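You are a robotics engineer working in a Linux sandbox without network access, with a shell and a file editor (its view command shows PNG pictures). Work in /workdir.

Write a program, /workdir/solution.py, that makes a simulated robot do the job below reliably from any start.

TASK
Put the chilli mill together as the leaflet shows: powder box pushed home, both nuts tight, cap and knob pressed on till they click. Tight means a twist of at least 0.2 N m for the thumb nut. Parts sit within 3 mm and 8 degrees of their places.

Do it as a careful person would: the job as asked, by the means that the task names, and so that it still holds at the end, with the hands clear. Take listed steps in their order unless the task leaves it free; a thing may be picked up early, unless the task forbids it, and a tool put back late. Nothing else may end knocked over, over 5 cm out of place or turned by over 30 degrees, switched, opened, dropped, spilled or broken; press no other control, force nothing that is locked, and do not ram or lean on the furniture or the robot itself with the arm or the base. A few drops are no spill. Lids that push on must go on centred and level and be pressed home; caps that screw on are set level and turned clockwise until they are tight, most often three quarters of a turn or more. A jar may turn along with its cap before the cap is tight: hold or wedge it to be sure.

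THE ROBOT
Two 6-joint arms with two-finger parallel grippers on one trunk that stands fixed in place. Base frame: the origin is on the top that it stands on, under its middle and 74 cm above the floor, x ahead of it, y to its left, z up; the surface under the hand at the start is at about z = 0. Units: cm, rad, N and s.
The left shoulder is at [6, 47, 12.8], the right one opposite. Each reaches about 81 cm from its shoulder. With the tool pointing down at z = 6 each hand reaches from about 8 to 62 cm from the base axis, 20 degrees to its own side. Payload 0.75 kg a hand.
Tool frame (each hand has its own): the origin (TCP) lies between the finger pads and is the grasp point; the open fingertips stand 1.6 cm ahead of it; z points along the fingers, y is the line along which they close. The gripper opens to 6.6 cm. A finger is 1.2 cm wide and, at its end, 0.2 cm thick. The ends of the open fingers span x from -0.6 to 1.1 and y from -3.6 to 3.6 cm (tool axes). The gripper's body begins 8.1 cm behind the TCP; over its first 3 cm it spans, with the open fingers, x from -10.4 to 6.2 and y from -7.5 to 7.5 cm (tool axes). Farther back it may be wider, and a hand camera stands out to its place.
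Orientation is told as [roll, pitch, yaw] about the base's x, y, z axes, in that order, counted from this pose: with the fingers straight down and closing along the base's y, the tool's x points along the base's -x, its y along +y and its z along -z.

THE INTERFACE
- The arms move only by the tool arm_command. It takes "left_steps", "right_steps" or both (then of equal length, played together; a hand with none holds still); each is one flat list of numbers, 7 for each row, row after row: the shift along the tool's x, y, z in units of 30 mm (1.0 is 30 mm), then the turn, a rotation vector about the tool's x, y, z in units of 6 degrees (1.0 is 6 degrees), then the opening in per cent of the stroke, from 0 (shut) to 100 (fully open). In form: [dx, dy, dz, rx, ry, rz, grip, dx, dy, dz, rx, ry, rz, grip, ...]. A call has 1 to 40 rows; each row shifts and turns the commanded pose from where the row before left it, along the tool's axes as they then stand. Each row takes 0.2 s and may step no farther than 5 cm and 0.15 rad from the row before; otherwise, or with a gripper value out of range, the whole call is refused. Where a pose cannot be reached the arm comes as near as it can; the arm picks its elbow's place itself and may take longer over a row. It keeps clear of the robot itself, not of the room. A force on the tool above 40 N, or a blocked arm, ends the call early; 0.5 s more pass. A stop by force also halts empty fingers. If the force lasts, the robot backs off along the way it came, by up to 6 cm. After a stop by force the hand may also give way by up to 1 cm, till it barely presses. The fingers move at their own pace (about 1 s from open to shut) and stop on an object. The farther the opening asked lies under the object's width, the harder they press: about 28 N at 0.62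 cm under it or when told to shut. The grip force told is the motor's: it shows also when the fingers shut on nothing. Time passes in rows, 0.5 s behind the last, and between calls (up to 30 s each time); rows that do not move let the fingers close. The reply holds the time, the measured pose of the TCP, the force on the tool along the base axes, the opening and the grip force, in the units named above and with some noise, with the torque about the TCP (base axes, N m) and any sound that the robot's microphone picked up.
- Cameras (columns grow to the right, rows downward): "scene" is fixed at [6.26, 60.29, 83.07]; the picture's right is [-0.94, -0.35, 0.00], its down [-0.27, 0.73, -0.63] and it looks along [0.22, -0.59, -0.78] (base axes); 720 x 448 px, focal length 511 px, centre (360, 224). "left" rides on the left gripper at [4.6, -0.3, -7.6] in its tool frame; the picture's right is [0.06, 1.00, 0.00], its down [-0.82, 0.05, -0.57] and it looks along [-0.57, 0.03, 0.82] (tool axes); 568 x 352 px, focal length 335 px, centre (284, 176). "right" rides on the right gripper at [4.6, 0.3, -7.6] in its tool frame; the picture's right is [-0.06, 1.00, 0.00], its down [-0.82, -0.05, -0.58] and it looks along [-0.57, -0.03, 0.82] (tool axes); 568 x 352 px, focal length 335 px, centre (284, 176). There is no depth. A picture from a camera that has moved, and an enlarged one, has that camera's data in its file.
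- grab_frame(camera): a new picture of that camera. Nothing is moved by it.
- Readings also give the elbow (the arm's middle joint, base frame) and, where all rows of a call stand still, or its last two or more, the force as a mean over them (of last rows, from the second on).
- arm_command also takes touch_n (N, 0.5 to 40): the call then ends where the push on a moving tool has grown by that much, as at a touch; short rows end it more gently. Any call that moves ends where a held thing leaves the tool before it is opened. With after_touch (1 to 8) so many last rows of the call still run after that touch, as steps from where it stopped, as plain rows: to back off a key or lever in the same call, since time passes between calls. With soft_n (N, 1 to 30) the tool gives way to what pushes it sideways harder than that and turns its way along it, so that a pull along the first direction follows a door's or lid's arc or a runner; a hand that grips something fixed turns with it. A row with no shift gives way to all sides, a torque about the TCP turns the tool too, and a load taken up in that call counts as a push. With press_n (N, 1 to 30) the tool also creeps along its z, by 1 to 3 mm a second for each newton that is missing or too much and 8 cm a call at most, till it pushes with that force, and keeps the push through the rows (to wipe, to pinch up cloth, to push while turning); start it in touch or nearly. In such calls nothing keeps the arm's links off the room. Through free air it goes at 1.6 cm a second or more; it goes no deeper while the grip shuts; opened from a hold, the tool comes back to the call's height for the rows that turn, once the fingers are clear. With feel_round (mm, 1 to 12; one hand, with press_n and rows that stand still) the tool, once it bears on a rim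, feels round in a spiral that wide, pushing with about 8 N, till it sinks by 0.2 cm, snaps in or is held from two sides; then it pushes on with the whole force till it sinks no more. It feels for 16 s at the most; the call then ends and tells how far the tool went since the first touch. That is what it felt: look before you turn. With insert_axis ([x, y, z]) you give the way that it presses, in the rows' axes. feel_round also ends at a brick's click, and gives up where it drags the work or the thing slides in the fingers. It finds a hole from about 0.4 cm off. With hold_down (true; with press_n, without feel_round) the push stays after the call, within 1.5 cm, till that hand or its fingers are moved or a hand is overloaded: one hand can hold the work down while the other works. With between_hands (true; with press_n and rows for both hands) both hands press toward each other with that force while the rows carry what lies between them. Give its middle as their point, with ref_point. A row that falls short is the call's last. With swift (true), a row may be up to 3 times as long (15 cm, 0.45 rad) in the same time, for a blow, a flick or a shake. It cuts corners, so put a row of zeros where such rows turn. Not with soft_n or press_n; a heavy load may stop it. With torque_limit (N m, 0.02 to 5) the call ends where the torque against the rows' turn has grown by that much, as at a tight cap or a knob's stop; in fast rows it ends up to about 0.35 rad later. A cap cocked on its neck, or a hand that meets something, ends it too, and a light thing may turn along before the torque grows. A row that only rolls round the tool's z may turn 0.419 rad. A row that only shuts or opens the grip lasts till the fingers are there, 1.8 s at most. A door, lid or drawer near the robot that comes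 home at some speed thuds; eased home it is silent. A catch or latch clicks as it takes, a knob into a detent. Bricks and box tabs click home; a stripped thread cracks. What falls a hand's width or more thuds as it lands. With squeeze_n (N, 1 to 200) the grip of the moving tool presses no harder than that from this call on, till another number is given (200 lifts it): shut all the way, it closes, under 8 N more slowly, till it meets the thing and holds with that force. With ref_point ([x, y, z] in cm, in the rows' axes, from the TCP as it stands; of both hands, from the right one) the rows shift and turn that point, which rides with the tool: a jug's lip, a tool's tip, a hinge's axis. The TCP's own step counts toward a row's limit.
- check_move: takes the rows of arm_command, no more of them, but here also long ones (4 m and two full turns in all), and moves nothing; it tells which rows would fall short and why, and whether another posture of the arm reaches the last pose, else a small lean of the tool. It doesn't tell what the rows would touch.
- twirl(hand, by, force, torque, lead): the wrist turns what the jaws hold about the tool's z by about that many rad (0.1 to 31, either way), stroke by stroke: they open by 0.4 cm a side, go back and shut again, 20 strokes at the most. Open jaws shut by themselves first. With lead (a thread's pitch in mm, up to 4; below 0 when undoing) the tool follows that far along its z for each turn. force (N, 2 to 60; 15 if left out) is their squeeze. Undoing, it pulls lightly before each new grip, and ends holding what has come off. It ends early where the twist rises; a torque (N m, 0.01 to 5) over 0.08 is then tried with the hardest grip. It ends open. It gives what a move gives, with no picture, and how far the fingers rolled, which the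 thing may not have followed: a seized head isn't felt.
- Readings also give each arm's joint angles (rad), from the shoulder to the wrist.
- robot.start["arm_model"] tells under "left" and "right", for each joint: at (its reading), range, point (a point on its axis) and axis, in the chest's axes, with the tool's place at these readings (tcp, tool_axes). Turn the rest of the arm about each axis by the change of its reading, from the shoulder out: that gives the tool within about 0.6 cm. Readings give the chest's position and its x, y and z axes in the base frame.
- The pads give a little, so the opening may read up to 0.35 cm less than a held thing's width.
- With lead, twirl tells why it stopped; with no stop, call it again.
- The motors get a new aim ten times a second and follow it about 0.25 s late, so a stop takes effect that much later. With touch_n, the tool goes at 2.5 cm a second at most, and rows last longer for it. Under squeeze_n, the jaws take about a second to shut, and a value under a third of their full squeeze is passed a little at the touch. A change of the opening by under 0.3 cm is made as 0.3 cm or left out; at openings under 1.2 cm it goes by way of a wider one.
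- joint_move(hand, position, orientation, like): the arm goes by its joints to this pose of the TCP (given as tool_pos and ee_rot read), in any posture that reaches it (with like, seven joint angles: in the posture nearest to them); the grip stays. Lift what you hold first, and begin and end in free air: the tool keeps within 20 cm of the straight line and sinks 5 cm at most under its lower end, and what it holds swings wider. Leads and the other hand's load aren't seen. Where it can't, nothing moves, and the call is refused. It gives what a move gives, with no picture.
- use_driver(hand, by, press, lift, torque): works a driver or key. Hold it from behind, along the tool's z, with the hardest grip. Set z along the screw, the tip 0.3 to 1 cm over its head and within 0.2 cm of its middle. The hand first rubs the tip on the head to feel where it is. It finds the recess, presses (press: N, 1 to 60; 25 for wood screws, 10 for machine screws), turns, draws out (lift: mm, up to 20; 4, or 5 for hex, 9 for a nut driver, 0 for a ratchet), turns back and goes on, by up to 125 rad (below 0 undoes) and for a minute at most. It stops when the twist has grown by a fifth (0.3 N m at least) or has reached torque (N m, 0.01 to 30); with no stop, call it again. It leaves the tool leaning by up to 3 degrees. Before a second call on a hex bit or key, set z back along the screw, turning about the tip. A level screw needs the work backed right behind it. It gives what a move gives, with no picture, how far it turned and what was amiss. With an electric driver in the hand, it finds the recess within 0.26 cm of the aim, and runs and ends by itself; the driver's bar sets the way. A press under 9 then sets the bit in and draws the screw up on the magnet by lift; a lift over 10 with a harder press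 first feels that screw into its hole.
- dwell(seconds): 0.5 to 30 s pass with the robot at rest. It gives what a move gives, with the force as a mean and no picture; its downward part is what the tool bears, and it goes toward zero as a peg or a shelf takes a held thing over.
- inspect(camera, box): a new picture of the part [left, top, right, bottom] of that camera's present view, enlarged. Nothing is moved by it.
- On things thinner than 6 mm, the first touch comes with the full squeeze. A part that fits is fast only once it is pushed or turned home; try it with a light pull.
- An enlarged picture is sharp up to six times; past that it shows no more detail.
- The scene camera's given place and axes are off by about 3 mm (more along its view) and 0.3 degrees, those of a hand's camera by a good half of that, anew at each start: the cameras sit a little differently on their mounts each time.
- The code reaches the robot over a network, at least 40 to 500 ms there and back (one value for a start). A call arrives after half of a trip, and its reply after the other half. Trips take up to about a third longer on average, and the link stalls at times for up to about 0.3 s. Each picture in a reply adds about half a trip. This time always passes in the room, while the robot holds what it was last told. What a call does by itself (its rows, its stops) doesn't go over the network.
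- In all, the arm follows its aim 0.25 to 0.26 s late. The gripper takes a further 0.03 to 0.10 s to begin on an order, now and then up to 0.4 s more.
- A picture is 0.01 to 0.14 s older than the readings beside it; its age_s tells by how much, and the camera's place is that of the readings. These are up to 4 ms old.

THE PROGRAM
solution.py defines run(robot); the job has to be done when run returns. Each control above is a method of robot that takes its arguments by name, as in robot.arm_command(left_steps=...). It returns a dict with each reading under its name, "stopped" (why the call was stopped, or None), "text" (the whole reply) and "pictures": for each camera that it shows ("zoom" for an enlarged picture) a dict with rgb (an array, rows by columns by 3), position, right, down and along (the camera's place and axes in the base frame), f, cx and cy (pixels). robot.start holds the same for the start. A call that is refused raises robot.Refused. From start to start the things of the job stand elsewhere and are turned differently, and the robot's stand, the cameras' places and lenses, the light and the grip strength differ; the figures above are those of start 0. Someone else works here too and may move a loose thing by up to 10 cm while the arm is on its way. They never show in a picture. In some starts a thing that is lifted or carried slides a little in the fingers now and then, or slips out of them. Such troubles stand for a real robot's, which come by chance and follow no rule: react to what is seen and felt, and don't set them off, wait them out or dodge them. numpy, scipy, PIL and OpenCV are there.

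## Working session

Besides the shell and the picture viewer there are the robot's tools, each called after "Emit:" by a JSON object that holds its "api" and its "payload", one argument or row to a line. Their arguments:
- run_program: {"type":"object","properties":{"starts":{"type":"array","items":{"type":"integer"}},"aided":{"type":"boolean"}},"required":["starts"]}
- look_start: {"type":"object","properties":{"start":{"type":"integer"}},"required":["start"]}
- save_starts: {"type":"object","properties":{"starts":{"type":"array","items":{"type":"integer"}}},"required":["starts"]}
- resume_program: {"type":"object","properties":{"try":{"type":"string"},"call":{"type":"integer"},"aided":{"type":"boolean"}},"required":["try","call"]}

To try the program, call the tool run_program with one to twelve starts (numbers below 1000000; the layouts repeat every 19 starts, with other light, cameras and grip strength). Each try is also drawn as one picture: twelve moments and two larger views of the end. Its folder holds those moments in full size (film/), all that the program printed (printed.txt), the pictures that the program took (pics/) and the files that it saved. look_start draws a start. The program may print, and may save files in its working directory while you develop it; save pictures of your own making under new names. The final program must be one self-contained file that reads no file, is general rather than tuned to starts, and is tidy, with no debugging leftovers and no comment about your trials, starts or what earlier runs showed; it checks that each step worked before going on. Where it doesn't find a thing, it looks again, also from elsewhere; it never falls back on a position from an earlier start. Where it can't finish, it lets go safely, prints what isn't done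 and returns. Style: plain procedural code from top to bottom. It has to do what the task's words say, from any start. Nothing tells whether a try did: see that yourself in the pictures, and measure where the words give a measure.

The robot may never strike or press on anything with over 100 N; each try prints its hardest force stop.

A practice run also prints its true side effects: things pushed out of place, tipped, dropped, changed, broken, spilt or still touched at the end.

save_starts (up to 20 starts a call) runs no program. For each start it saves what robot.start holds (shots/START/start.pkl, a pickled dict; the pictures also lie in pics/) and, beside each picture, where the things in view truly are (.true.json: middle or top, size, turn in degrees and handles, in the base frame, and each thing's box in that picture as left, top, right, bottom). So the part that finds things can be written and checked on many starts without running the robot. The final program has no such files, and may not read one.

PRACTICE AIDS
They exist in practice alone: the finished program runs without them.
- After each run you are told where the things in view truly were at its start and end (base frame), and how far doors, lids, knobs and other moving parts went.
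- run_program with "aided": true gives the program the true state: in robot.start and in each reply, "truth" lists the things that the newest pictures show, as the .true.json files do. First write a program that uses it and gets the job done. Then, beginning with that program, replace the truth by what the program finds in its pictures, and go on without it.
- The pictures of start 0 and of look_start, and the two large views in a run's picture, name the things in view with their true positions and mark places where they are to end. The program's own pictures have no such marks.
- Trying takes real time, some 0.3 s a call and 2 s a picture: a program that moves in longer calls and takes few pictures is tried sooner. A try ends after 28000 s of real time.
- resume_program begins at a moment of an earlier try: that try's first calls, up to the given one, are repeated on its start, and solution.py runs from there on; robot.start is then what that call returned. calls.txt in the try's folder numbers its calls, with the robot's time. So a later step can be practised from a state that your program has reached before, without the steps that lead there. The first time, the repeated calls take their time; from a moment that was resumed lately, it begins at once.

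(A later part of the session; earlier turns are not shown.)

```bash
cd /workdir; cat src/65_mill.py src/70_taking.py
```

```text
# ---------------------------------------------------------------- bringing the mill within reach of both hands

WORK_YAWS = np.radians([170, 175, 180, 185])        # so turned, the mill's front faces the left arm


def room_for_mill(mill):
    """The least gap between the mill's foot and a tray."""
    along = np.linspace(-1, 1, 15)
    outline = np.vstack([np.c_[7.5 * along, 0 * along + 6.5 * side, 0 * along] for side in (-1, 1)])
    return min((np.abs(carry(inverse(state["things"][hand + " tray"]) @ mill, outline)[:, :2]) - (14, 15.5)).max(1).min()
               for hand in HANDS)


def work_stretch(mill):
    """The longest stretch that either arm needs to hold a part over the mill."""
    spots = (("left", (0, 0, 20.0)), ("right", (0, 0, 22.5)), ("right", (POST_X, 0, 19.3)), ("right", (-POST_X, 0, 19.3)))
    return max(stretch(hand, frame(carry(mill, point), FINGERS_DOWN)) for hand, point in spots)


def workplace():
    def cost(mill):
        return work_stretch(mill) + 0.35 * abs(mill[0, 3] - 19) + 5 * max(0, 1.0 - room_for_mill(mill))

    places = [frame((x, y, 0), yaw=yaw) for x in range(18, 22) for y in np.arange(-7, 7, 0.25) for yaw in WORK_YAWS]
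    return min(places, key=cost)


def legs(mill, goal):
    """The mill's way to the goal in short legs. It turns midway between the trays, where it has room."""
    middle = np.mean([state["things"][hand + " tray"][1, 3] for hand in HANDS])
    poses = []
    while len(poses) < 30:
        spin = wrap(yaw_of(goal) - yaw_of(mill))
        shift = (goal[:3, 3] if abs(spin) < 0.35 else np.array([22.0, middle, 0])) - mill[:3, 3]
        if abs(spin) < 0.1 and np.all(np.abs(shift[:2]) < (1.0, 0.6)):
            break
        shift, spin = np.clip(shift, (-2.5, -1.5, 0), (2.5, 1.5, 0)), np.clip(spin, -0.28, 0.28)
        mill = frame(mill[:3, 3] + shift, yaw=yaw_of(mill) + spin)
        poses.append(mill)
    return poses


def legs_within_reach(hand, grip, poses):
    """How many of the mill's poses the hand can follow in this grip, and the longest stretch among them."""
    last, longest = None, 0.0
    for count, mill in enumerate(poses):
        joints = posture(hand, mill @ grip)
        if joints is None or abs(joints[5]) > 2.6 or last is not None and abs(joints[5] - last[5]) > 1:
            return count, -longest
        last, longest = joints, max(longest, stretch(hand, mill @ grip))
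    return len(poses), -longest


def take_mill(goal):
    """Pinch the top plate between its outer edge and its hole, with the hand that can take it farthest."""
    way = [mill_place()] + legs(mill_place(), goal)
    grips = [(hand, hand_pose((0, side * 3.95, 8.7), yaw) @ frame((-0.2, 0, 0)))
             for hand in HANDS for side in (-1, 1) for yaw in (0, np.pi)]
    hand, grip = max(grips, key=lambda choice: legs_within_reach(*choice, way))
    if legs_within_reach(hand, grip, way)[0] < 2:
        raise Trouble("the mill is out of reach")
    make_room(other(hand))
    state["watcher"] = None
    travel(hand, within_reach(hand, shifted(mill_place() @ grip, 10 * UP)), HIGH - 3, opening=STROKE)
    mill = sight_mill(look(hand))
    if mill is None or np.linalg.norm(mill[:2, 3] - way[0][:2, 3]) > 1.5:
        return None
    slide(hand, shifted(mill @ grip, 3.5 * UP), opening=5.2)
    mill = sight_mill(look(hand))
    if mill is None:
        return None
    creep(hand, shifted(mill @ grip, 1.6 * UP), gaps=(0.8, 0.0), within=0.1)
    slide(hand, mill @ grip, step=0.5, allow=0, touch_n=8)
    if 3.2 < set_fingers(hand, 0, squeeze_n=200) < 5.0:
        return hand
    let_go(hand, 5.2, 10 * UP)
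    return None


def drag_mill(hand, goal):
    """Lead the pinched mill leg by leg, looking after each, for as long as the hand can follow."""
    height = tool(hand)[2, 3]
    for _ in range(24):
        mill, start = mill_place(), tool(hand)
        way = legs(mill, goal)
        grip = inverse(mill) @ start
        if not way or legs_within_reach(hand, grip, [mill, way[0]])[0] < 2:
            return
        reply = follow(hand, line(start, shifted(way[0] @ grip, 0.3 * (height - start[2, 3]) * UP), 1.0), rest=1)
        set_mill_place(tool(hand) @ inverse(grip), 0.7, 0.07)
        mill = sight_mill(look(hand), learning=False)
        if mill is None:
            return
        set_mill_place(mill, 0.7, 0.07)
        if reply["stopped"] or state["arms"][hand]["width"] < 3.0:
            return


def place_mill():
    for attempt in range(10):
        if attempt == 5:
            survey()
        goal = workplace()
        miss = twist_between(mill_place(), goal)
        near = abs(miss[0]) < 1.6 and abs(miss[1]) < 1.2 and abs(miss[5]) < 0.14
        if near and work_stretch(mill_place()) < REACH - 0.5 or not legs(mill_place(), goal):
            return
        hand = take_mill(goal)
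        if hand:
            drag_mill(hand, goal)
            let_go(hand, 5.2, 10 * UP)
            set_mill_place(mill_place(), 0.7, 0.07)
        if not hand or sight_mill(look(hand)) is None:
            hand = min(HANDS, key=lambda hand: np.linalg.norm(tool(hand)[:2, 3] - mill_place()[:2, 3]))
            study_mill(hand)
    raise Trouble("the mill could not be brought within reach of both hands")


# ---------------------------------------------------------------- taking parts

ALL_ROUND = np.arange(16) * np.pi / 8
ACROSS = (0.0, np.pi)                       # facing along the posts, square to the view of the hand that watches
BESIDE_POSTS = (-2.3, -1.57, -0.85, 0.85, 1.57, 2.3)      # the facings at which a leaning hand clears them
PAD = frame((-0.2, 0, 0))                   # the pads' middle lies a little to the side of the TCP


def upright_grips(height, yaws=ALL_ROUND):
    return [hand_pose((0, 0, height), yaw) @ PAD for yaw in yaws]


# For each part: the hand that fits it, the tool's possible poses on it, its width there, the ways that the tool
# may face at the mill, and the height over its seat at which it is brought in.
PARTS = {
    "box": {"hand": "left", "grips": [hand_pose((-1.9 * np.cos(yaw), -3.7, 3.0), yaw) for yaw in ACROSS], "width": 1.0},
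    "spindle": {"hand": "left", "grips": upright_grips(9.6, ALL_ROUND[::4]), "width": 0.9, "facings": ACROSS, "over": 4.2},
    "ring": {"hand": "left", "grips": [hand_pose((0, 0, 2.6), yaw, 0.7) @ frame((-0.1, 0, -0.1)) for yaw in ALL_ROUND],
             "width": 4.2, "facings": (np.pi / 2,), "over": 13.3},
    "hopper": {"hand": "left", "width": 0.25, "facings": (0.0,), "over": 12.3,
               "grips": [frame(yaw=yaw) @ frame((0, -4.15, 4.8), turn([0.27, 0, 0]) @ FINGERS_DOWN) @ PAD
                         for yaw in ALL_ROUND]},
    "bar": {"hand": "right", "grips": upright_grips(1.1, ACROSS), "width": 2.4, "facings": ACROSS, "over": 6.7},
    "nut": {"hand": "right", "grips": [hand_pose((0, 0, 1.9), yaw) for yaw in ALL_ROUND], "width": 2.6,
            "facings": ACROSS, "over": 2.8},
    "spacer": {"hand": "right", "grips": upright_grips(1.9), "width": 1.9, "facings": ACROSS, "over": 6.0},
    "crank": {"hand": "right", "grips": upright_grips(2.2, ACROSS), "width": 2.0, "facings": ACROSS, "over": 4.0},
    "cap": {"hand": "right", "grips": upright_grips(2.05), "width": 1.8, "facings": ACROSS, "over": 2.5},
    "knob": {"hand": "right", "grips": upright_grips(3.2), "width": 2.65, "facings": ACROSS, "over": 4.0},
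}


def along(pose, distance):
    return pose @ frame((0, 0, distance))


def held_pose(hand):
    return tool(hand) @ state["arms"][hand]["held"]["pose"]


def tool_for(hand, pose):
    """Where the tool has to be for the held part to have this pose."""
    return pose @ inverse(state["arms"][hand]["held"]["pose"])


def strain(hand, poses):
    """How awkward it is for the arm to take up these poses."""
    cost = 0.0
    for pose in poses:
        joints = posture(hand, pose)
        if joints is None:
            return np.inf
        cost += max(0, stretch(hand, pose) - 54) ** 2 / 10 + 0.3 * joints[3] ** 2 + 0.1 * joints[5] ** 2
    return cost


def neighbours(hand, name, view, pose):
    """Points on what stands round a part: the mill, the tray's rim, the empty stand and other loose parts in the view."""
    points = [surface(built(), mill_place()), surface(SHAPES["tray"], state["things"][hand + " tray"])]
    points[1][:, 2] = np.where(points[1][:, 2] > points[1][:, 2].mean(), TRAY_RIM, 0.0)
    if name == "spindle" and upright(pose):
        state["things"]["stand"] = pose
    elif "stand" in state["things"]:
        points.append(surface(SHAPES["stand"][:1], state["things"]["stand"]))
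    near = other_parts(view, name, lambda spots: np.abs(np.linalg.norm((spots - pose[:3, 3])[:, :2], axis=1) - 9) < 7)
    return np.vstack(points + [surface(*part) for part in near])


def crowding(pose, opening, points):
    """How badly the hand at this pose comes too near the points."""
    points = carry(inverse(pose), points)
    gap = min(np.maximum(solid["corners"].min(0) - points, points - solid["corners"].max(0)).max(1).min()
              for solid in hand_shape(opening))
    return 10 * max(0, 1.0 - gap) ** 2


def seat_of(name):
    """A part's place in the mill's frame. The knob's follows the crank, which droops a little."""
    if name == "knob" and "crank" in state["fitted"]:
        return frame(carry(state["fitted"]["crank"], (PIN_X, 0, 2.7)) - 2.0 * UP)
    return SEATS[name]


def seats_for(name, grip, facings):
    """The turns of the part's seat at which the tool, in this grip, faces one of these ways."""
    return [frame(seat_of(name)[:3, 3], yaw=yaw - facing(grip)) for yaw in facings] if facings else [seat_of(name)]


def hovering(hand, pose):
    """Where the tool comes to before it closes in on this pose."""
    return within_reach(hand, along(pose, -7))


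def awkwardness(hand, pose, width, points, failed):
    """The cost of gripping at this pose of the tool: for the arm, for what stands near, and if the like has failed."""
    if posture(hand, hovering(hand, pose)) is None:
        return np.inf
    return (strain(hand, [pose, shifted(pose, 3 * UP)]) + crowding(pose, width + 1.6, points)
            + crowding(along(pose, -3.5), STROKE, points)
            + sum(4.0 for tried in failed if np.linalg.norm(twist_between(tried, pose)[3:]) < 0.6))


def best_grip(hand, name, pose, points, failed):
    """The grip and the turn of the seat that suit the arm best, both where the part lies and at the mill, and their cost."""
    part, choices = PARTS[kind_of(name)], []
    for grip in grips_for(kind_of(name), pose):
        here = awkwardness(hand, pose @ grip, part["width"], points, failed)
        for seat in seats_for(name, grip, part.get("facings") if upright(pose) else BESIDE_POSTS):
            there = mill_place() @ seat @ grip
            choices.append((here + strain(hand, [there, shifted(there, part.get("over", 2) * UP)]), grip, seat, here))
    cost, grip, seat, here = min(choices, key=lambda choice: choice[0])
    return grip, seat, here if cost < np.inf else cost


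def seen_at(view, kind, guess, shift, height, tilt=None):
    """The part's pose if the view shows it near the guess, else None."""
    found = fit_thing(view, kind, guess, shift, height, tilt)
    return found["pose"] if rating(view, kind, found) > least_rating(kind, guess, True) else None


def holds(hand, width):
    return -0.4 < state["arms"][hand]["width"] - width < 0.25


def grasp(hand, name, pose, grip, width):
    """Close in on a part by sight and shut the fingers on it where it is that wide; tells whether it is in the hand."""
    kind, opening = kind_of(name), width + 1.6
    travel(hand, hovering(hand, pose @ grip), HIGH - 4, opening=STROKE)
    pose = seen_at(look(hand), kind, pose, 0.6, 0.3)
    if pose is None:
        return None
    slide(hand, within_reach(hand, along(pose @ grip, -3.5)))
    pose = seen_at(look(hand), kind, pose, 0.25, 0.25)
    if pose is None:
        return None
    set_fingers(hand, opening)
    short = creep(hand, pose @ grip, way=(pose @ grip)[:3, 2], gaps=(2.2, 1.3, 0.6, 0.25, 0.0), beyond=0.2)
    if short < (0.4 if upright(pose) and kind != "bar" else 0.9):       # by what lies low, the fingertips may meet the tray
        set_fingers(hand, 0, squeeze_n=200)
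    if holds(hand, width):
        grip = along(grip, -short) if short > 0.3 else grip
        state["arms"][hand]["held"] = {"name": name, "pose": inverse(grip), "width": width, "from": pose}
        slide(hand, within_reach(hand, shifted(tool(hand), 3.5 * UP)), step=0.9)
        if holds(hand, width):
            return True
    let_go(hand, opening, -5 * tool(hand)[:3, 2])
    return False


def settled(kind, roll):
    """The roll nearest to this one at which the part rests."""
    return min([0.0, *TUMBLES.get(kind, ())], key=lambda rest: abs(wrap(rest - roll)))


def roll_of(kind, pose):
    return settled(kind, np.arctan2(pose[2, 1], pose[2, 2]))


def moves_for(kind, pose):
    """The ways to lay a part better: a grip, the part's width in it, the roll at which it is let go, and a cost.

    A fallen part is set up by a hand that leans one way to take it and the other way to let it go, or is only shifted."""
    if upright(pose):
        return [(frame((PIN_X, 0, 0)) @ grip, 0.7, 0.0, 3 * abs(grip[1, 1])) for grip in upright_grips(3.05, ALL_ROUND[::2])]
    roll = roll_of(kind, pose)
    pinches, wide, long = TUMBLES[kind][roll]
    side, level, tips, moves = np.sign(roll), frame(axes=turn([-roll, 0, 0])), PAD @ frame((0, 0, -1.0)), []
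    righted = roll - side * min(abs(roll) - 0.05, 1.42 if wide else 0.9)
    if wide:
        for lean, let_go_at, cost in ((0.8, righted, 0), (-0.58, righted, 0), (0.3, roll, 3), (-0.3, roll, 3), (0, roll, 4)):
            leaning = level @ hand_pose((0, 0, 0), np.pi / 2 * (side if lean >= 0 else -side), lean) @ tips
            moves += [(pinch @ leaning, wide, let_go_at, cost) for pinch in pinches]
    if long:
        pinch = frame((0, SHAPES[kind][0]["profile"][-1, 0], long / 2)) if wide else pinches[0]      # over the bore
        moves += [(pinch @ level @ hand_pose((0, 0, 0), yaw) @ tips, long, roll if wide else righted, 3.5) for yaw in ACROSS]
    return moves


def grips_for(kind, pose):
    """The grips that take a part on from this pose: to its seat if it stands, else to stand."""
    if upright(pose):
        return PARTS[kind]["grips"]
    return [grip for grip, _, let_go_at, _ in moves_for(kind, pose) if let_go_at != roll_of(kind, pose)]


def bare_places(hand, view, size):
    """Places on the tray where the view shows nothing round a thing of this size, or least; each with the share not bare."""
    bare = cv2.blur(painted(view, PAINTS["tray"]).astype(np.float32), (5, 5)) > 0.8
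    x, y = np.meshgrid(*[np.linspace(-half, half, int(3 * half)) for half in size[:2] / 2 + 1.8])
    ground, tray, places = np.dstack([x, y, 0 * x + TRAY_FLOOR]).reshape(-1, 3), state["things"][hand + " tray"], []
    for x, y in np.mgrid[-10:11:2, -12:13:2].reshape(2, -1).T:
        for yaw in ALL_ROUND[::2]:
            if np.all(np.abs(carry(frame((x, y, 0), yaw=yaw), ground)[:, :2]) < (13, 14.5)):
                place = frame((*carry(tray, (x, y, 0))[:2], 0), yaw=yaw_of(tray) + yaw)
                pixels = project(view, carry(place, ground))
                column, row = pixels[in_sight(view, pixels)].astype(int).T
                places.append((1 - bare[row, column].sum() / len(ground), place))
    mixed = [places[index] for index in np.random.default_rng(0).permutation(len(places))]
    return sorted(mixed, key=lambda place: place[0])[:100]


def lay_better(hand, name, view, pose, points, failed):
    """Move a part that lies badly to a bare place: a fallen one so that it stands, the crank so that its hub is free."""
    kind = kind_of(name)
    on_its_head = kind != "crank" and roll_of(kind, pose) == np.pi          # and round, so alike from all sides
    choices = [(pose @ frame(yaw=yaw), *move) for yaw in ALL_ROUND[::2 if on_its_head else 16] for move in moves_for(kind, pose)]
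    pose, grip, width, roll, _ = min(choices, key=lambda way: awkwardness(hand, way[0] @ way[1], way[2], points, failed) + way[4])
    if posture(hand, pose @ grip) is None:
        raise Trouble("the %s lies out of reach" % name)
    lowered, rest = lying(kind, roll), lying(kind, settled(kind, roll))
    next_grips = grips_for(kind, rest)
    next_grips = next_grips[::len(next_grips) // 5 + 1]

    def cost(share, place):
        away = twist_between(pose @ grip, place @ lowered @ grip)
        return (60 * share + awkwardness(hand, place @ lowered @ grip, width, points, ())
                + min(awkwardness(hand, place @ rest @ then, width, points, ()) for then in next_grips)
                + 0.3 * np.linalg.norm(away[3:]) + 0.03 * np.linalg.norm(away[:3]))

    size = np.ptp(surface(SHAPES[kind], rest), axis=0)
    place = min(bare_places(hand, view, size), key=lambda choice: cost(*choice))[1]
    outcome = grasp(hand, name, pose, grip, width)
    if outcome:
        goal = tool_for(hand, place @ lowered)
        travel(hand, shifted(goal, 1.8 * UP), 9.0 if upright(pose) else HIGH - 4, step=2.2)
        creep(hand, goal, foot(hand), gaps=(1.2, 0.8, 0.4, 0.0), within=0.5, patience=0.5)
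        let_go(hand, width + 1.6, -5 * tool(hand)[:3, 2])
    failed[:] = [] if outcome else failed + [pose @ grip] * (outcome is False)
    return outcome


def take(hand, name):
    """Find a part, lay it better if need be, and pick it up; tells its seat, turned to suit the grip."""
    kind, failed, missed, laid = kind_of(name), [], [], 0
    for attempt in range(12):
        if failed or attempt > laid + 1:
            state["upset"].add(kind)
        view, pose = search_for(hand, kind, missed)
        points = neighbours(hand, name, view, pose)
        grip, seat, cost = best_grip(hand, name, pose, points, failed)
        if upright(pose):
            badly = kind == "crank" and (cost > 1.5 + 3 * laid or tilt_of(pose) > 0.2)
        else:
            badly = kind != "spindle" or cost > 3 + 3 * laid
        if badly:
            outcome = lay_better(hand, name, view, pose, points, failed)
            laid += bool(outcome)
        else:
            insist(cost < np.inf, "the %s lies out of reach" % name)
            outcome = grasp(hand, name, pose, grip, PARTS[kind]["width"])
            if outcome:
                return seat
            failed += [pose @ grip] * (outcome is False)
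        missed = [] if outcome else missed + [pose]
    raise Trouble("the %s could not be picked up" % name)
```

```bash
cd /workdir; cat src/75_fitting.py src/90_run.py
```

```text
# ---------------------------------------------------------------- bringing a held part to its seat

def watch_mill(hand, point):
    """Set this hand's camera on a point of the mill, from its own side, while the other hand works there."""
    make_room(other(hand))
    yaw = yaw_of(mill_place()) + SIDE[hand] * np.pi / 2
    leans = (0.3, 0.4, 0.5) if point[2] < 8 else (0.6, 0.5, 0.7, 0.4)
    if not any(watch(hand, carry(mill_place(), point), yaw + swing, 31, leans) for swing in (0, 0.3, -0.3)):
        raise Trouble("the %s hand cannot watch the mill" % hand)
    set_mill_place(mill_place(), 0.5, 0.03)
    if sight_mill(look(hand)) is None:
        raise Trouble("the mill is not to be seen")
    state["watcher"] = (hand, point)


def anchor(view):
    """Set the view's camera so that it shows the mill just where that is taken to be, if it shows enough of it."""
    found = fit_mill(view, mill_place())
    if found["share"] < 0.4 or found["count"] < 25:
        return False
    view["camera"] = mill_place() @ inverse(found["pose"]) @ view["camera"]
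    return True


def both_views(hand):
    """An enlarged view from the other hand, which watches, and this hand's own: those that show the mill."""
    watched = look(other(hand), carry(mill_place(), state["watcher"][1]), 1.8)
    sight_mill(watched, learning=False)
    return [view for view in (watched, look(hand)) if anchor(view)]


def measure(views, name, guess, doubt):
    mill = (built(name), mill_place())
    return fit(views, SHAPES[kind_of(name)], guess, doubt, lambda view: in_the_way(view, name) + [mill])


def grip_doubt(hand, slip):
    """The doubt of the held part's pose: a little all round, and `slip` in the plane of the finger pads.

    The box's droop is left out: it shows badly from behind, and the mill's ledge takes it up."""
    rocking = 0 if state["arms"][hand]["held"]["name"] == "box" else slip / 8
    motion = lever(held_pose(hand)[:3, 3] - tool(hand)[:3, 3]) @ np.kron(np.eye(2), tool(hand)[:3, :3])
    return spread(0.12, 0.006) + motion @ spread((slip, 0, slip), (rocking, slip / 4, slip / 12)) @ motion.T


def gauge(hand):
    """Measure how the held part lies toward the mill; tells whether it was seen in the hand."""
    held, views = state["arms"][hand]["held"], both_views(hand)
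    firm, slipped = (measure(views, held["name"], held_pose(hand), grip_doubt(hand, slip)) for slip in (0.04, 0.4))
    found = slipped if slipped["share"] > firm["share"] + 0.06 else firm
    seen = holds(hand, held["width"]) and found["count"] > 11 and found["share"] > (0.27 if found["count"] > 40 else 0.38)
    if seen:
        held["pose"] = inverse(tool(hand)) @ found["pose"]
    return seen


def above(hand, seat, height):
    """The tool's pose that holds the part that high over its seat."""
    return tool_for(hand, shifted(mill_place() @ seat, height * UP))


def height_over(hand, seat):
    return held_pose(hand)[2, 3] - seat[2, 3]


def bring(hand, name, seat):
    """Carry the held part in from the hand's own side, to hang over its seat."""
    hover = within_reach(hand, above(hand, seat, PARTS[kind_of(name)]["over"] + SAG))
    travel(hand, shifted(hover, -8 * SIDE[hand] * mill_place()[:3, 1]), hover[2, 3])
    slide(hand, hover, step=2.0)
    view = look(hand)
    found = fit_mill(view, mill_place())
    if found["share"] > 0.55 and found["count"] > 25:
        learn(view, found)


def foot(hand):
    return state["arms"][hand]["held"]["pose"][:3, 3]


def sink(hand, seat, height, step, within, give):
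    """Creep down till the held part is that high over its seat, keeping its foot over the seat."""
    count = max(1, int(np.ceil((height_over(hand, seat) - height) / step)))
    creep(hand, above(hand, seat, height), foot(hand), gaps=step * np.arange(count)[::-1], within=within, give=give)


def enter(hand, seat, mouth, wide, swing):
    """Lower the held part into a fit that begins `mouth` over its seat.

    On the rim it is rubbed round lightly, in circles of up to `wide`, and turned to and fro by up to `swing`."""
    sink(hand, seat, mouth + 0.15, 0.35, 0.1 if wide >= 0.25 else 0.3, 0.04)
    nudge(hand, [above(hand, seat, mouth - depth) for depth in (0.1, 0.4)], foot(hand), give=0.03, rest=1)
    rounds = 3 if swing else 1
    for share in (0.0, 0.3, 0.55, 0.8, 1.0):
        height = height_over(hand, seat)
        if height < mouth - 0.22:
            return True
        ring = [shifted(seat, share * wide * heading(rounds * angle)) @ frame(yaw=share * swing * np.sin(angle))
                for angle in np.linspace(0, 2 * np.pi, 12 * rounds + 2 if share else 0)]
        poses = [above(hand, place, height - (0.1 if share else 0.25)) for place in ring + [seat]]
        nudge(hand, poses, foot(hand), RUBBING if share else FINE, 0.06, rest=1)
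    return height_over(hand, seat) < mouth - 0.22


def lower(hand, seat, height):
    """Go straight down from where the fit has taken the part, till it is that high over its seat."""
    goal = shifted(tool(hand), (height - height_over(hand, seat)) * UP)
    nudge(hand, line(tool(hand), goal, 0.4), foot(hand))
    nudge(hand, [goal], foot(hand), give=0.03, rest=1)


def place_of(hand, name, seat):
    """The pose in the mill's frame of a part that lies at or near its seat, or None if it isn't seen there."""
    views = both_views(hand)
    close, askew = (measure(views, name, mill_place() @ seat, doubt)
                    for doubt in (spread(0.2, 0.025), spread((0.25, 0.25, 0.6), (0.13, 0.13, 0.1))))
    found = askew if askew["share"] > close["share"] + 0.1 else close
    return inverse(mill_place()) @ found["pose"] if found["share"] > 0.42 else None


def seated(hand, name, seat, proud=0.0):
    """Look, twice if need be, whether the part lies at its seat or up to `proud` over it; if so, note where it is.

    The knob's seat leans with the crank, and is known less well than the others."""
    seat, slack = (state["fitted"]["crank"] @ frame((PIN_X, 0, 0.7)), 1.5) if name == "knob" else (seat, 1.0)
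    seat = shifted(seat, proud / 2 * UP)
    for _ in range(2):
        pose = place_of(hand, name, seat)
        if pose is not None:
            miss = inverse(seat) @ pose
            aside, height = np.linalg.norm(miss[:2, 3]), abs(miss[2, 3]) - proud / 2
            if aside < 0.27 * slack and height < 0.35 * slack and tilt_of(miss) < 0.1 * slack:
                state["fitted"][name] = pose
                return True
    return False


# ---------------------------------------------------------------- the whole job

# The parts in the leaflet's order, each with its step and the point of the mill that the other hand watches meanwhile.
STEPS = [
    ("box", fit_box, (0, -6, 6)),
    ("spindle", fit_loose, (0, 0, 11)),
    ("ring", fit_loose, (0, 0, 11)),
    ("hopper", fit_loose, (0, 0, 11)),
    ("bar", fit_loose, (0, 0, 15)),
    ("first nut", fit_nut, (0, 0, 15)),
    ("second nut", fit_nut, (0, 0, 15)),
    ("spacer", fit_loose, (0, 0, 15)),
    ("crank", fit_crank, (0, 0, 17)),
    ("cap", fit_cap, (0, 0, 17)),
    ("knob", fit_knob, (0, 0, 17)),
]


def put_back(hand):
    """Lay what the hand holds back where it was taken from."""
    held = state["arms"][hand]["held"]
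    if held and holds(hand, held["width"]):
        if np.linalg.norm(held_pose(hand)[:2, 3] - mill_place()[:2, 3]) < 9:
            lift_off(hand, SEATS[held["name"]][2, 3] + PARTS[kind_of(held["name"])].get("over", 0) + SAG)
        travel(hand, tool_for(hand, shifted(held["from"], 2.5 * UP)), max(tool(hand)[2, 3], 10), step=2.5)
        creep(hand, tool_for(hand, held["from"]), foot(hand), gaps=(1.8, 1.0, 0.4, 0.0), patience=0.7)
    if held:
        leave(hand, held["name"])


def do_step(name, step, point):
    hand = PARTS[kind_of(name)]["hand"]
    for tries_left in (3, 2, 1, 0):
        try:
            if "spindle" not in state["fitted"]:
                place_mill()
            if state["watcher"] != (other(hand), point):
                watch_mill(other(hand), point)
            return step(hand, name)
        except Trouble:
            state["upset"].add(kind_of(name))
            put_back(hand)
            if not tries_left or name in state["fitted"]:
                raise


def run(robot):
    set_up(robot)
    to_do = list(STEPS)
    try:
        survey()
        while to_do:
            do_step(*to_do[0])
            to_do.pop(0)
        print("The mill is put together.")
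    except (Trouble, robot.Refused) as trouble:
        print("Stopped: %s. Not done: %s." % (trouble, ", ".join(step[0] for step in to_do)))
    for hand in HANDS:
        try:
            put_back(hand)
            make_room(hand)
        except (Trouble, robot.Refused) as trouble:
            print("The %s hand is not clear: %s." % (hand, trouble))
```

```bash
cd /workdir; cat src/80_steps.py
```

```text
# ---------------------------------------------------------------- the steps of the leaflet

# For each part that goes on from above: the height over its seat at which it is first measured, the fits that it
# passes on its way down (height, width of the search, turn of the search), and the height at which it is let go.
WAYS_DOWN = {
    "spindle": (4.2, [(1.6, 0.25, 0)], -0.1),
    "ring": (3.5, [(0.8, 0.25, 0)], 0.1),
    "hopper": (4.5, [(1.3, 0.25, 0)], -0.05),
    "bar": (6.7, [(5.75, 0.25, 0), (4.35, 0.15, 0), (2.75, 0.15, 0)], -0.05),
    "nut": (2.8, [(1.15, 0.25, 0)], 0.35),
    "spacer": (6.0, [(5.05, 0.25, 0), (3.65, 0.15, 0), (2.05, 0.15, 0)], 0.0),
    "crank": (4.0, [(3.0, 0.25, 0), (1.6, 0.15, 0.8)], 0.0),
    "cap": (2.5, [(1.45, 0.25, 0)], 0.45),
    "knob": (4.0, [(2.0, 0.25, 0)], 0.55),
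}
STUDS = 1.85                                # how high the studs stand over the posts
ROLL_END = 2.7                              # how far the last joint turns either way in a stroke
NUT_GAP = 3.5                               # at this opening the fingers clear both the nut and the spindle
TIGHT = 0.22                                # N m as read: what the task asks, and the wrist's own friction
BOX_CORNER = np.array([3.6, 5.8, 0.0])      # the corner of the box that goes in first


def onto_studs(hand, seat):
    """Lower the bar along the spindle till both studs are in its holes; one that misses tips the bar in the fingers."""
    for wide in (0.0, 0.14, 0.28):
        sink(hand, seat, STUDS + 0.15, 0.35, 0.3, 0.04)
        spiral = [above(hand, shifted(seat, wide * share * heading(13 * share)) @ frame(yaw=wide / 8 * np.sin(19 * share)),
                        STUDS + 0.1 - 0.65 * share) for share in np.linspace(0, 1, 30 if wide else 3)]
        nudge(hand, spiral, foot(hand), RUBBING if wide else FINE, 0.05, rest=1)
        if gauge(hand) and height_over(hand, seat) + POST_X * abs(held_pose(hand)[2, 0]) < STUDS - 0.12:
            return True
        slide(hand, above(hand, seat, STUDS + 0.9), 0.5)
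        gauge(hand)
    return False


def go_down(hand, name, seat):
    """Measure the held part over its seat and lower it through its fits; tells whether it went through them all."""
    near, fits, rest = WAYS_DOWN[kind_of(name)]
    if abs(height_over(hand, seat) - near) > 0.6:
        slide(hand, above(hand, seat, near), 1.5)
    insist(gauge(hand) or gauge(hand), "the %s is not seen in the hand" % name)
    sink(hand, seat, fits[0][0] + 0.7, 0.5, 0.3, 0.015)
    insist(gauge(hand) or gauge(hand), "the %s is not seen in the hand" % name)
    if not all(enter(hand, seat, mouth, wide, swing) for mouth, wide, swing in fits):
        return False
    if name == "bar" and not onto_studs(hand, seat):
        return False
    lower(hand, seat, rest)
    return True


def lift_off(hand, height):
    """Draw the held part straight up till its foot is that high over the table."""
    relax(hand)
    draw(hand, max(height - held_pose(hand)[2, 3], 0.3) * UP, 0.8)


def lies_home(hand, name, seat):
    """Whether the lowered part, still in the fingers, is down and level."""
    gauge(hand)
    return height_over(hand, seat) < WAYS_DOWN[kind_of(name)][2] + 0.55 and tilt_of(held_pose(hand)) < 0.1


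def put_on(hand, name, seat):
    """Lower the part that hangs over the mill into its place, with a new start if it catches while it is held.

    The later starts are aimed a little aside, as the part may be measured wrongly in the same way each time."""
    for aside in ((0, 0), (0, 0), (0, 0.12), (0, -0.12), (0.12, 0), (-0.12, 0)):
        aim = shifted(seat, (*aside, 0))
        home = go_down(hand, name, aim) and (kind_of(name) == "nut" or lies_home(hand, name, aim))
        if home or not holds(hand, state["arms"][hand]["held"]["width"]):
            return
        lift_off(hand, seat[2, 3] + WAYS_DOWN[kind_of(name)][0])
    raise Trouble("the %s does not go into its place" % name)


def leave(hand, name):
    return let_go(hand, PARTS[kind_of(name)]["width"] + (0.8 if name == "ring" else 1.3), -6.5 * tool(hand)[:3, 2])


def take_again(hand, held, grip):
    """Take hold of a part on the mill once more, with the tool at this pose."""
    slide(hand, within_reach(hand, along(grip, -2.5)), 1.5)
    creep(hand, grip, way=grip[:3, 2], gaps=(1.6, 0.8, 0.3, 0.0), within=0.1)
    set_fingers(hand, 0, squeeze_n=200)
    state["arms"][hand]["held"] = held
    insist(holds(hand, held["width"]), "the %s is not in its place" % held["name"])


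def fit_loose(hand, name, proud=0.0):
    """Lay a part in its place, or up to `proud` over it; tells its seat and where the hand let go."""
    seat = take(hand, name)
    held = dict(state["arms"][hand]["held"])
    bring(hand, name, seat)
    for _ in range(3):
        put_on(hand, name, seat)
        release = leave(hand, name)
        if seated(hand, name, seat, proud):
            return seat, release
        pose = place_of(hand, name, shifted(seat, (proud / 2 + 0.5) * UP))
        take_again(hand, dict(held), release if pose is None else mill_place() @ pose @ inverse(held["pose"]))
        lift_off(hand, seat[2, 3] + WAYS_DOWN[kind_of(name)][0])
    raise Trouble("the %s does not stay in its place" % name)


def box_at(hand, depth, height, aside=0.0, yaw=0.0):
    """The tool's pose that holds the box, nose down a little, with a far corner that deep in the mill and that far aside."""
    corner = frame((BOX_CORNER[0] + aside, FACE_Y + depth, 1.6 + height), turn(yaw * UP) @ turn([-0.03, 0, 0]))
    return tool_for(hand, mill_place() @ corner @ frame(-BOX_CORNER))


def start_box(hand):
    """Feed the held box into its opening, or draw it out again; tells whether it went in.

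    It is set on the ledge askew, goes in with one corner, is laid against that side of the opening and is straightened."""
    slide(hand, box_at(hand, -2.4, 1.1, -0.45, 0.16), 1.0)
    insist(gauge(hand) or gauge(hand), "the box is not seen in the hand")
    corner = carry(state["arms"][hand]["held"]["pose"], BOX_CORNER)
    creep(hand, box_at(hand, -0.45, 1.1, -0.45, 0.16), corner, mill_place()[:3, 1], gaps=(1.1, 0.5, 0.0), within=0.12)
    for stop in ((-0.45, -0.25, -0.45, 0.16), (0.65, -0.25, -0.45, 0.16), (0.65, -0.25, 0.6, 0.16),
                 (1.1, -0.2, 0.5, 0.08), (2.4, -0.15, 0.1, 0.0)):
        slide(hand, box_at(hand, *stop), 0.4)
    if gauge(hand) and carry(inverse(mill_place()) @ held_pose(hand), BOX_CORNER * (0, 1, 0))[1] > FACE_Y + 1.4:
        return True
    draw(hand, -5 * mill_place()[:3, 1] + 0.2 * UP, 0.8)
    return False


def push_box(hand):
    """Push the box home with a fingertip on either side of its knob, and look whether it is there."""
    def pushing(depth):
        return mill_place() @ hand_pose((0, FACE_Y - 0.6 + depth, 3.9), np.pi / 2, 0.6) @ frame((0.3, 0, -1.5))

    travel(hand, pushing(-6.5), 12, opening=3.4)
    slide(hand, pushing(-0.6), 1.0)
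    for depth in (-0.3, 0.0, 0.3, 0.6):
        follow(hand, [pushing(depth)], allow=FINE)
    draw(hand, -6 * tool(hand)[:3, 2], 2.5)
    slide(hand, mill_place() @ hand_pose((0, FACE_Y - 8, 14), np.pi / 2, 0.25), opening=STROKE)
    axes = np.kron(np.eye(2), mill_place()[:3, :3])
    sliding = axes @ spread((0.05, 0.5, 0.02), (0.004, 0.004, 0.01)) @ axes.T
    views = both_views(hand)
    found = measure(views, "box", mill_place() @ SEATS["box"], sliding)
    return found["share"] > 0.3 and (inverse(mill_place()) @ found["pose"])[1, 3] > SEATS["box"][1, 3] - 0.2


def fit_box(hand, name):
    seat = take(hand, name)
    travel(hand, box_at(hand, -4.5, 1.6, -0.45, 0.16), 10)
    insist(start_box(hand) or start_box(hand), "the box does not go into the mill")
    slide(hand, box_at(hand, 5.4, -0.15), 1.0)
    leave(hand, name)
    state["fitted"][name] = seat
    insist(any(push_box(hand) for _ in range(3)), "the box is not home")


def shift_grip(hand, nut, roll_to):
    """Let go of the nut, roll the wrist back above it and set the fingers round it anew, by sight; tells where it is."""
    set_fingers(hand, NUT_GAP)
    draw(hand, nut + 3.7 * UP - tool(hand)[:3, 3], 1.0)
    roll(hand, roll_to - state["arms"][hand]["joints"][5], NUT_GAP)
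    seen = seen_at(look(hand), "nut", frame(nut), 0.4, 0.25)
    nut = nut if seen is None else seen[:3, 3]
    creep(hand, hand_pose(nut + 2.05 * UP, facing(tool(hand))), gaps=(0.9, 0.3, 0.0), within=0.12, give=0.025, beyond=0.2)
    return nut


def tighten(hand):
    """Turn the nut on in small steps with the hardest grip; tells the greatest twist that it has taken."""
    twists = []
    while len(twists) < 2 or len(twists) < 12 and twists[-1] < 0.35:
        twists.append(roll(hand, 0.04, 0, squeeze_n=200)[hand + "_moment"][2])
    return np.sort(twists)[-2:].mean()


def screw_down(hand, name, seat):
    """Run the nut down its stud in long strokes of the wrist and tighten it; tells the twist that it has taken."""
    arm, twists, stiff = state["arms"][hand], [], False
    nut, arm["held"] = held_pose(hand)[:3, 3], None
    relax(hand)
    for stroke in range(18):
        nut = shift_grip(hand, nut, 0.0 if stiff else -ROLL_END)
        twist = tighten(hand) if stiff else 0.0
        if twist > 0.14:
            twists.append(twist)
            if twist > 0.29 or len(twists) == 3:
                break
            roll(hand, 0.4, 0, squeeze_n=200)
            continue
        reply = roll(hand, ROLL_END - arm["joints"][5], 0, squeeze_n=14, torque_limit=0.12)
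        stiff = bool(reply["stopped"]) or reply[hand + "_moment"][2] > 0.14 or stroke > 8
        if holds(hand, PARTS["nut"]["width"]):
            state["fitted"][name] = seat
        elif name not in state["fitted"]:
            break
    return max(twists, default=0.0)


def fit_nut(hand, name):
    seat = take(hand, name)
    bring(hand, name, seat)
    put_on(hand, name, seat)
    twist = screw_down(hand, name, seat)
    leave(hand, name)
    insist(twist > TIGHT and seated(hand, name, seat), "the %s is not tight" % name)


def point_crank(hand):
    """Turn the crank by its hub till it points to the mill's back."""
    fitted = state["fitted"]
    for turns_left in range(4, -1, -1):
        found = measure(both_views(hand), "crank", mill_place() @ fitted["crank"], spread(0.08, (0.035, 0.035, 0.12)))
        fitted["crank"] = inverse(mill_place()) @ found["pose"]
        miss = wrap(yaw_of(SEATS["crank"]) - yaw_of(fitted["crank"]))
        if found["share"] > 0.35 and abs(miss) < (0.035 if turns_left > 2 else 0.07 if turns_left else 0.11):
            return
        if found["share"] > 0.35 and turns_left:
            hub = mill_place() @ hand_pose(SEATS["crank"][:3, 3] + 2.2 * UP, yaw_of(fitted["crank"]) + np.pi)
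            travel(hand, within_reach(hand, shifted(hub, 4.5 * UP)), 0, opening=4.0)
            if creep(hand, hub, gaps=(2.8, 1.5, 0.6, 0.0), within=0.1) < 0.4:
                roll(hand, -miss, 0, squeeze_n=14)
                fitted.update({name: frame(yaw=miss) @ fitted[name] for name in ("crank", "knob") if name in fitted})
            let_go(hand, 3.6, 5 * UP)
    raise Trouble("the crank does not point to the mill's back")


def fit_crank(hand, name):
    fit_loose(hand, name)
    point_crank(hand)


def set_on_pin(hand, name):
    """Set a part that has to be pressed home on its pin, and note where the shut fingertips would meet its top."""
    seat, release = fit_loose(hand, name, 0.8)
    top = seat[2, 3] + 0.25 + SHAPES[name][0]["profile"][:, 1].max()
    state["touches"][name] = hand_pose((*release[:2, 3], top + FINGERTIP), facing(release))
    return seat


def press(hand, name):
    """Set the shut fingertips on a part and press ever harder; tells whether it has clicked."""
    touch, clicks = state["touches"][name], state["clicks"]
    travel(hand, within_reach(hand, shifted(touch, 2.2 * UP)), 0)
    set_fingers(hand, 0)
    creep(hand, touch, (0, 0, FINGERTIP), gaps=(0.9, 0.4, 0.0))
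    for _ in range(28):
        if state["clicks"] > clicks or state["reading"]["stopped"]:
            break
        nudge(hand, [frame((*touch[:2, 3], tool(hand)[2, 3] - 0.3), touch[:3, :3])], (0, 0, FINGERTIP), rest=1)
    relax(hand)
    draw(hand, touch[:3, 3] + 2.8 * UP - tool(hand)[:3, 3], 1.0)
    set_fingers(hand, STROKE)
    return state["clicks"] > clicks


def fit_cap(hand, name):
    clicks = state["clicks"]
    seat = set_on_pin(hand, name)
    clicked = state["clicks"] > clicks or any(press(hand, name) for _ in range(3))
    insist(clicked and seated(hand, name, seat), "the cap has not clicked home")


def squeeze_knob(hand, seat):
    """Press the knob home between a finger on its top and one under the crank; tells whether it has clicked.

    Pressed from above alone, the crank would lever the cap off."""
    clicks, knob = state["clicks"], carry(mill_place() @ seat, 0.4 * UP)
    approach = yaw_of(mill_place()) - np.pi / 2 + 0.6
    grip = hand_pose(1.5 * UP, approach, np.pi / 2) @ frame(yaw=np.pi / 2) @ PAD
    level = along(shifted(grip, knob), -7)
    upright = hand_pose(level[:3, 3] + 8.5 * UP, approach - np.pi / 2)
    way = line(upright, shifted(level, 5 * UP)) + line(shifted(level, 5 * UP), level)
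    travel(hand, within_reach(hand, upright), 0, opening=STROKE)
    follow(hand, way)
    for _ in range(3):
        seen = seen_at(look(hand), "knob", frame(knob), 0.7, 0.7, 0.04)
        if seen is not None:
            slide(hand, along(shifted(grip, seen[:3, 3]), -3.5), 1.5)
            seen = seen_at(look(hand), "knob", seen, 0.25, 0.25, 0.04)
        if seen is not None:
            creep(hand, shifted(grip, seen[:3, 3]), way=grip[:3, 2], gaps=(2.4, 1.5, 0.7, 0.0), within=0.08)
            play(hand, [], opening=0, rest=4, squeeze_n=200)
            set_fingers(hand, STROKE)
        draw(hand, ((level[:3, 3] - tool(hand)[:3, 3]) @ grip[:3, 2]) * grip[:3, 2], 1.5)
        if state["clicks"] > clicks:
            break
    follow(hand, way[::-1] + [within_reach(hand, upright)])
    return state["clicks"] > clicks


def fit_knob(hand, name):
    point_crank(hand)
    clicks, pops = state["clicks"], state["pops"]
    seat = set_on_pin(hand, name)
    clicked = state["clicks"] > clicks or squeeze_knob(hand, seat) or any(press(hand, name) for _ in range(2))
    insist(clicked, "the knob has not clicked home")
    insist(state["pops"] == pops or any(press(hand, "cap") for _ in range(3)), "the cap has come loose")
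    travel(hand, within_reach(hand, shifted(state["touches"]["cap"], 5.5 * UP)), 0, opening=STROKE)
    point_crank(hand)
    insist(seated(hand, name, seat_of(name)), "the knob is not in its place")
```

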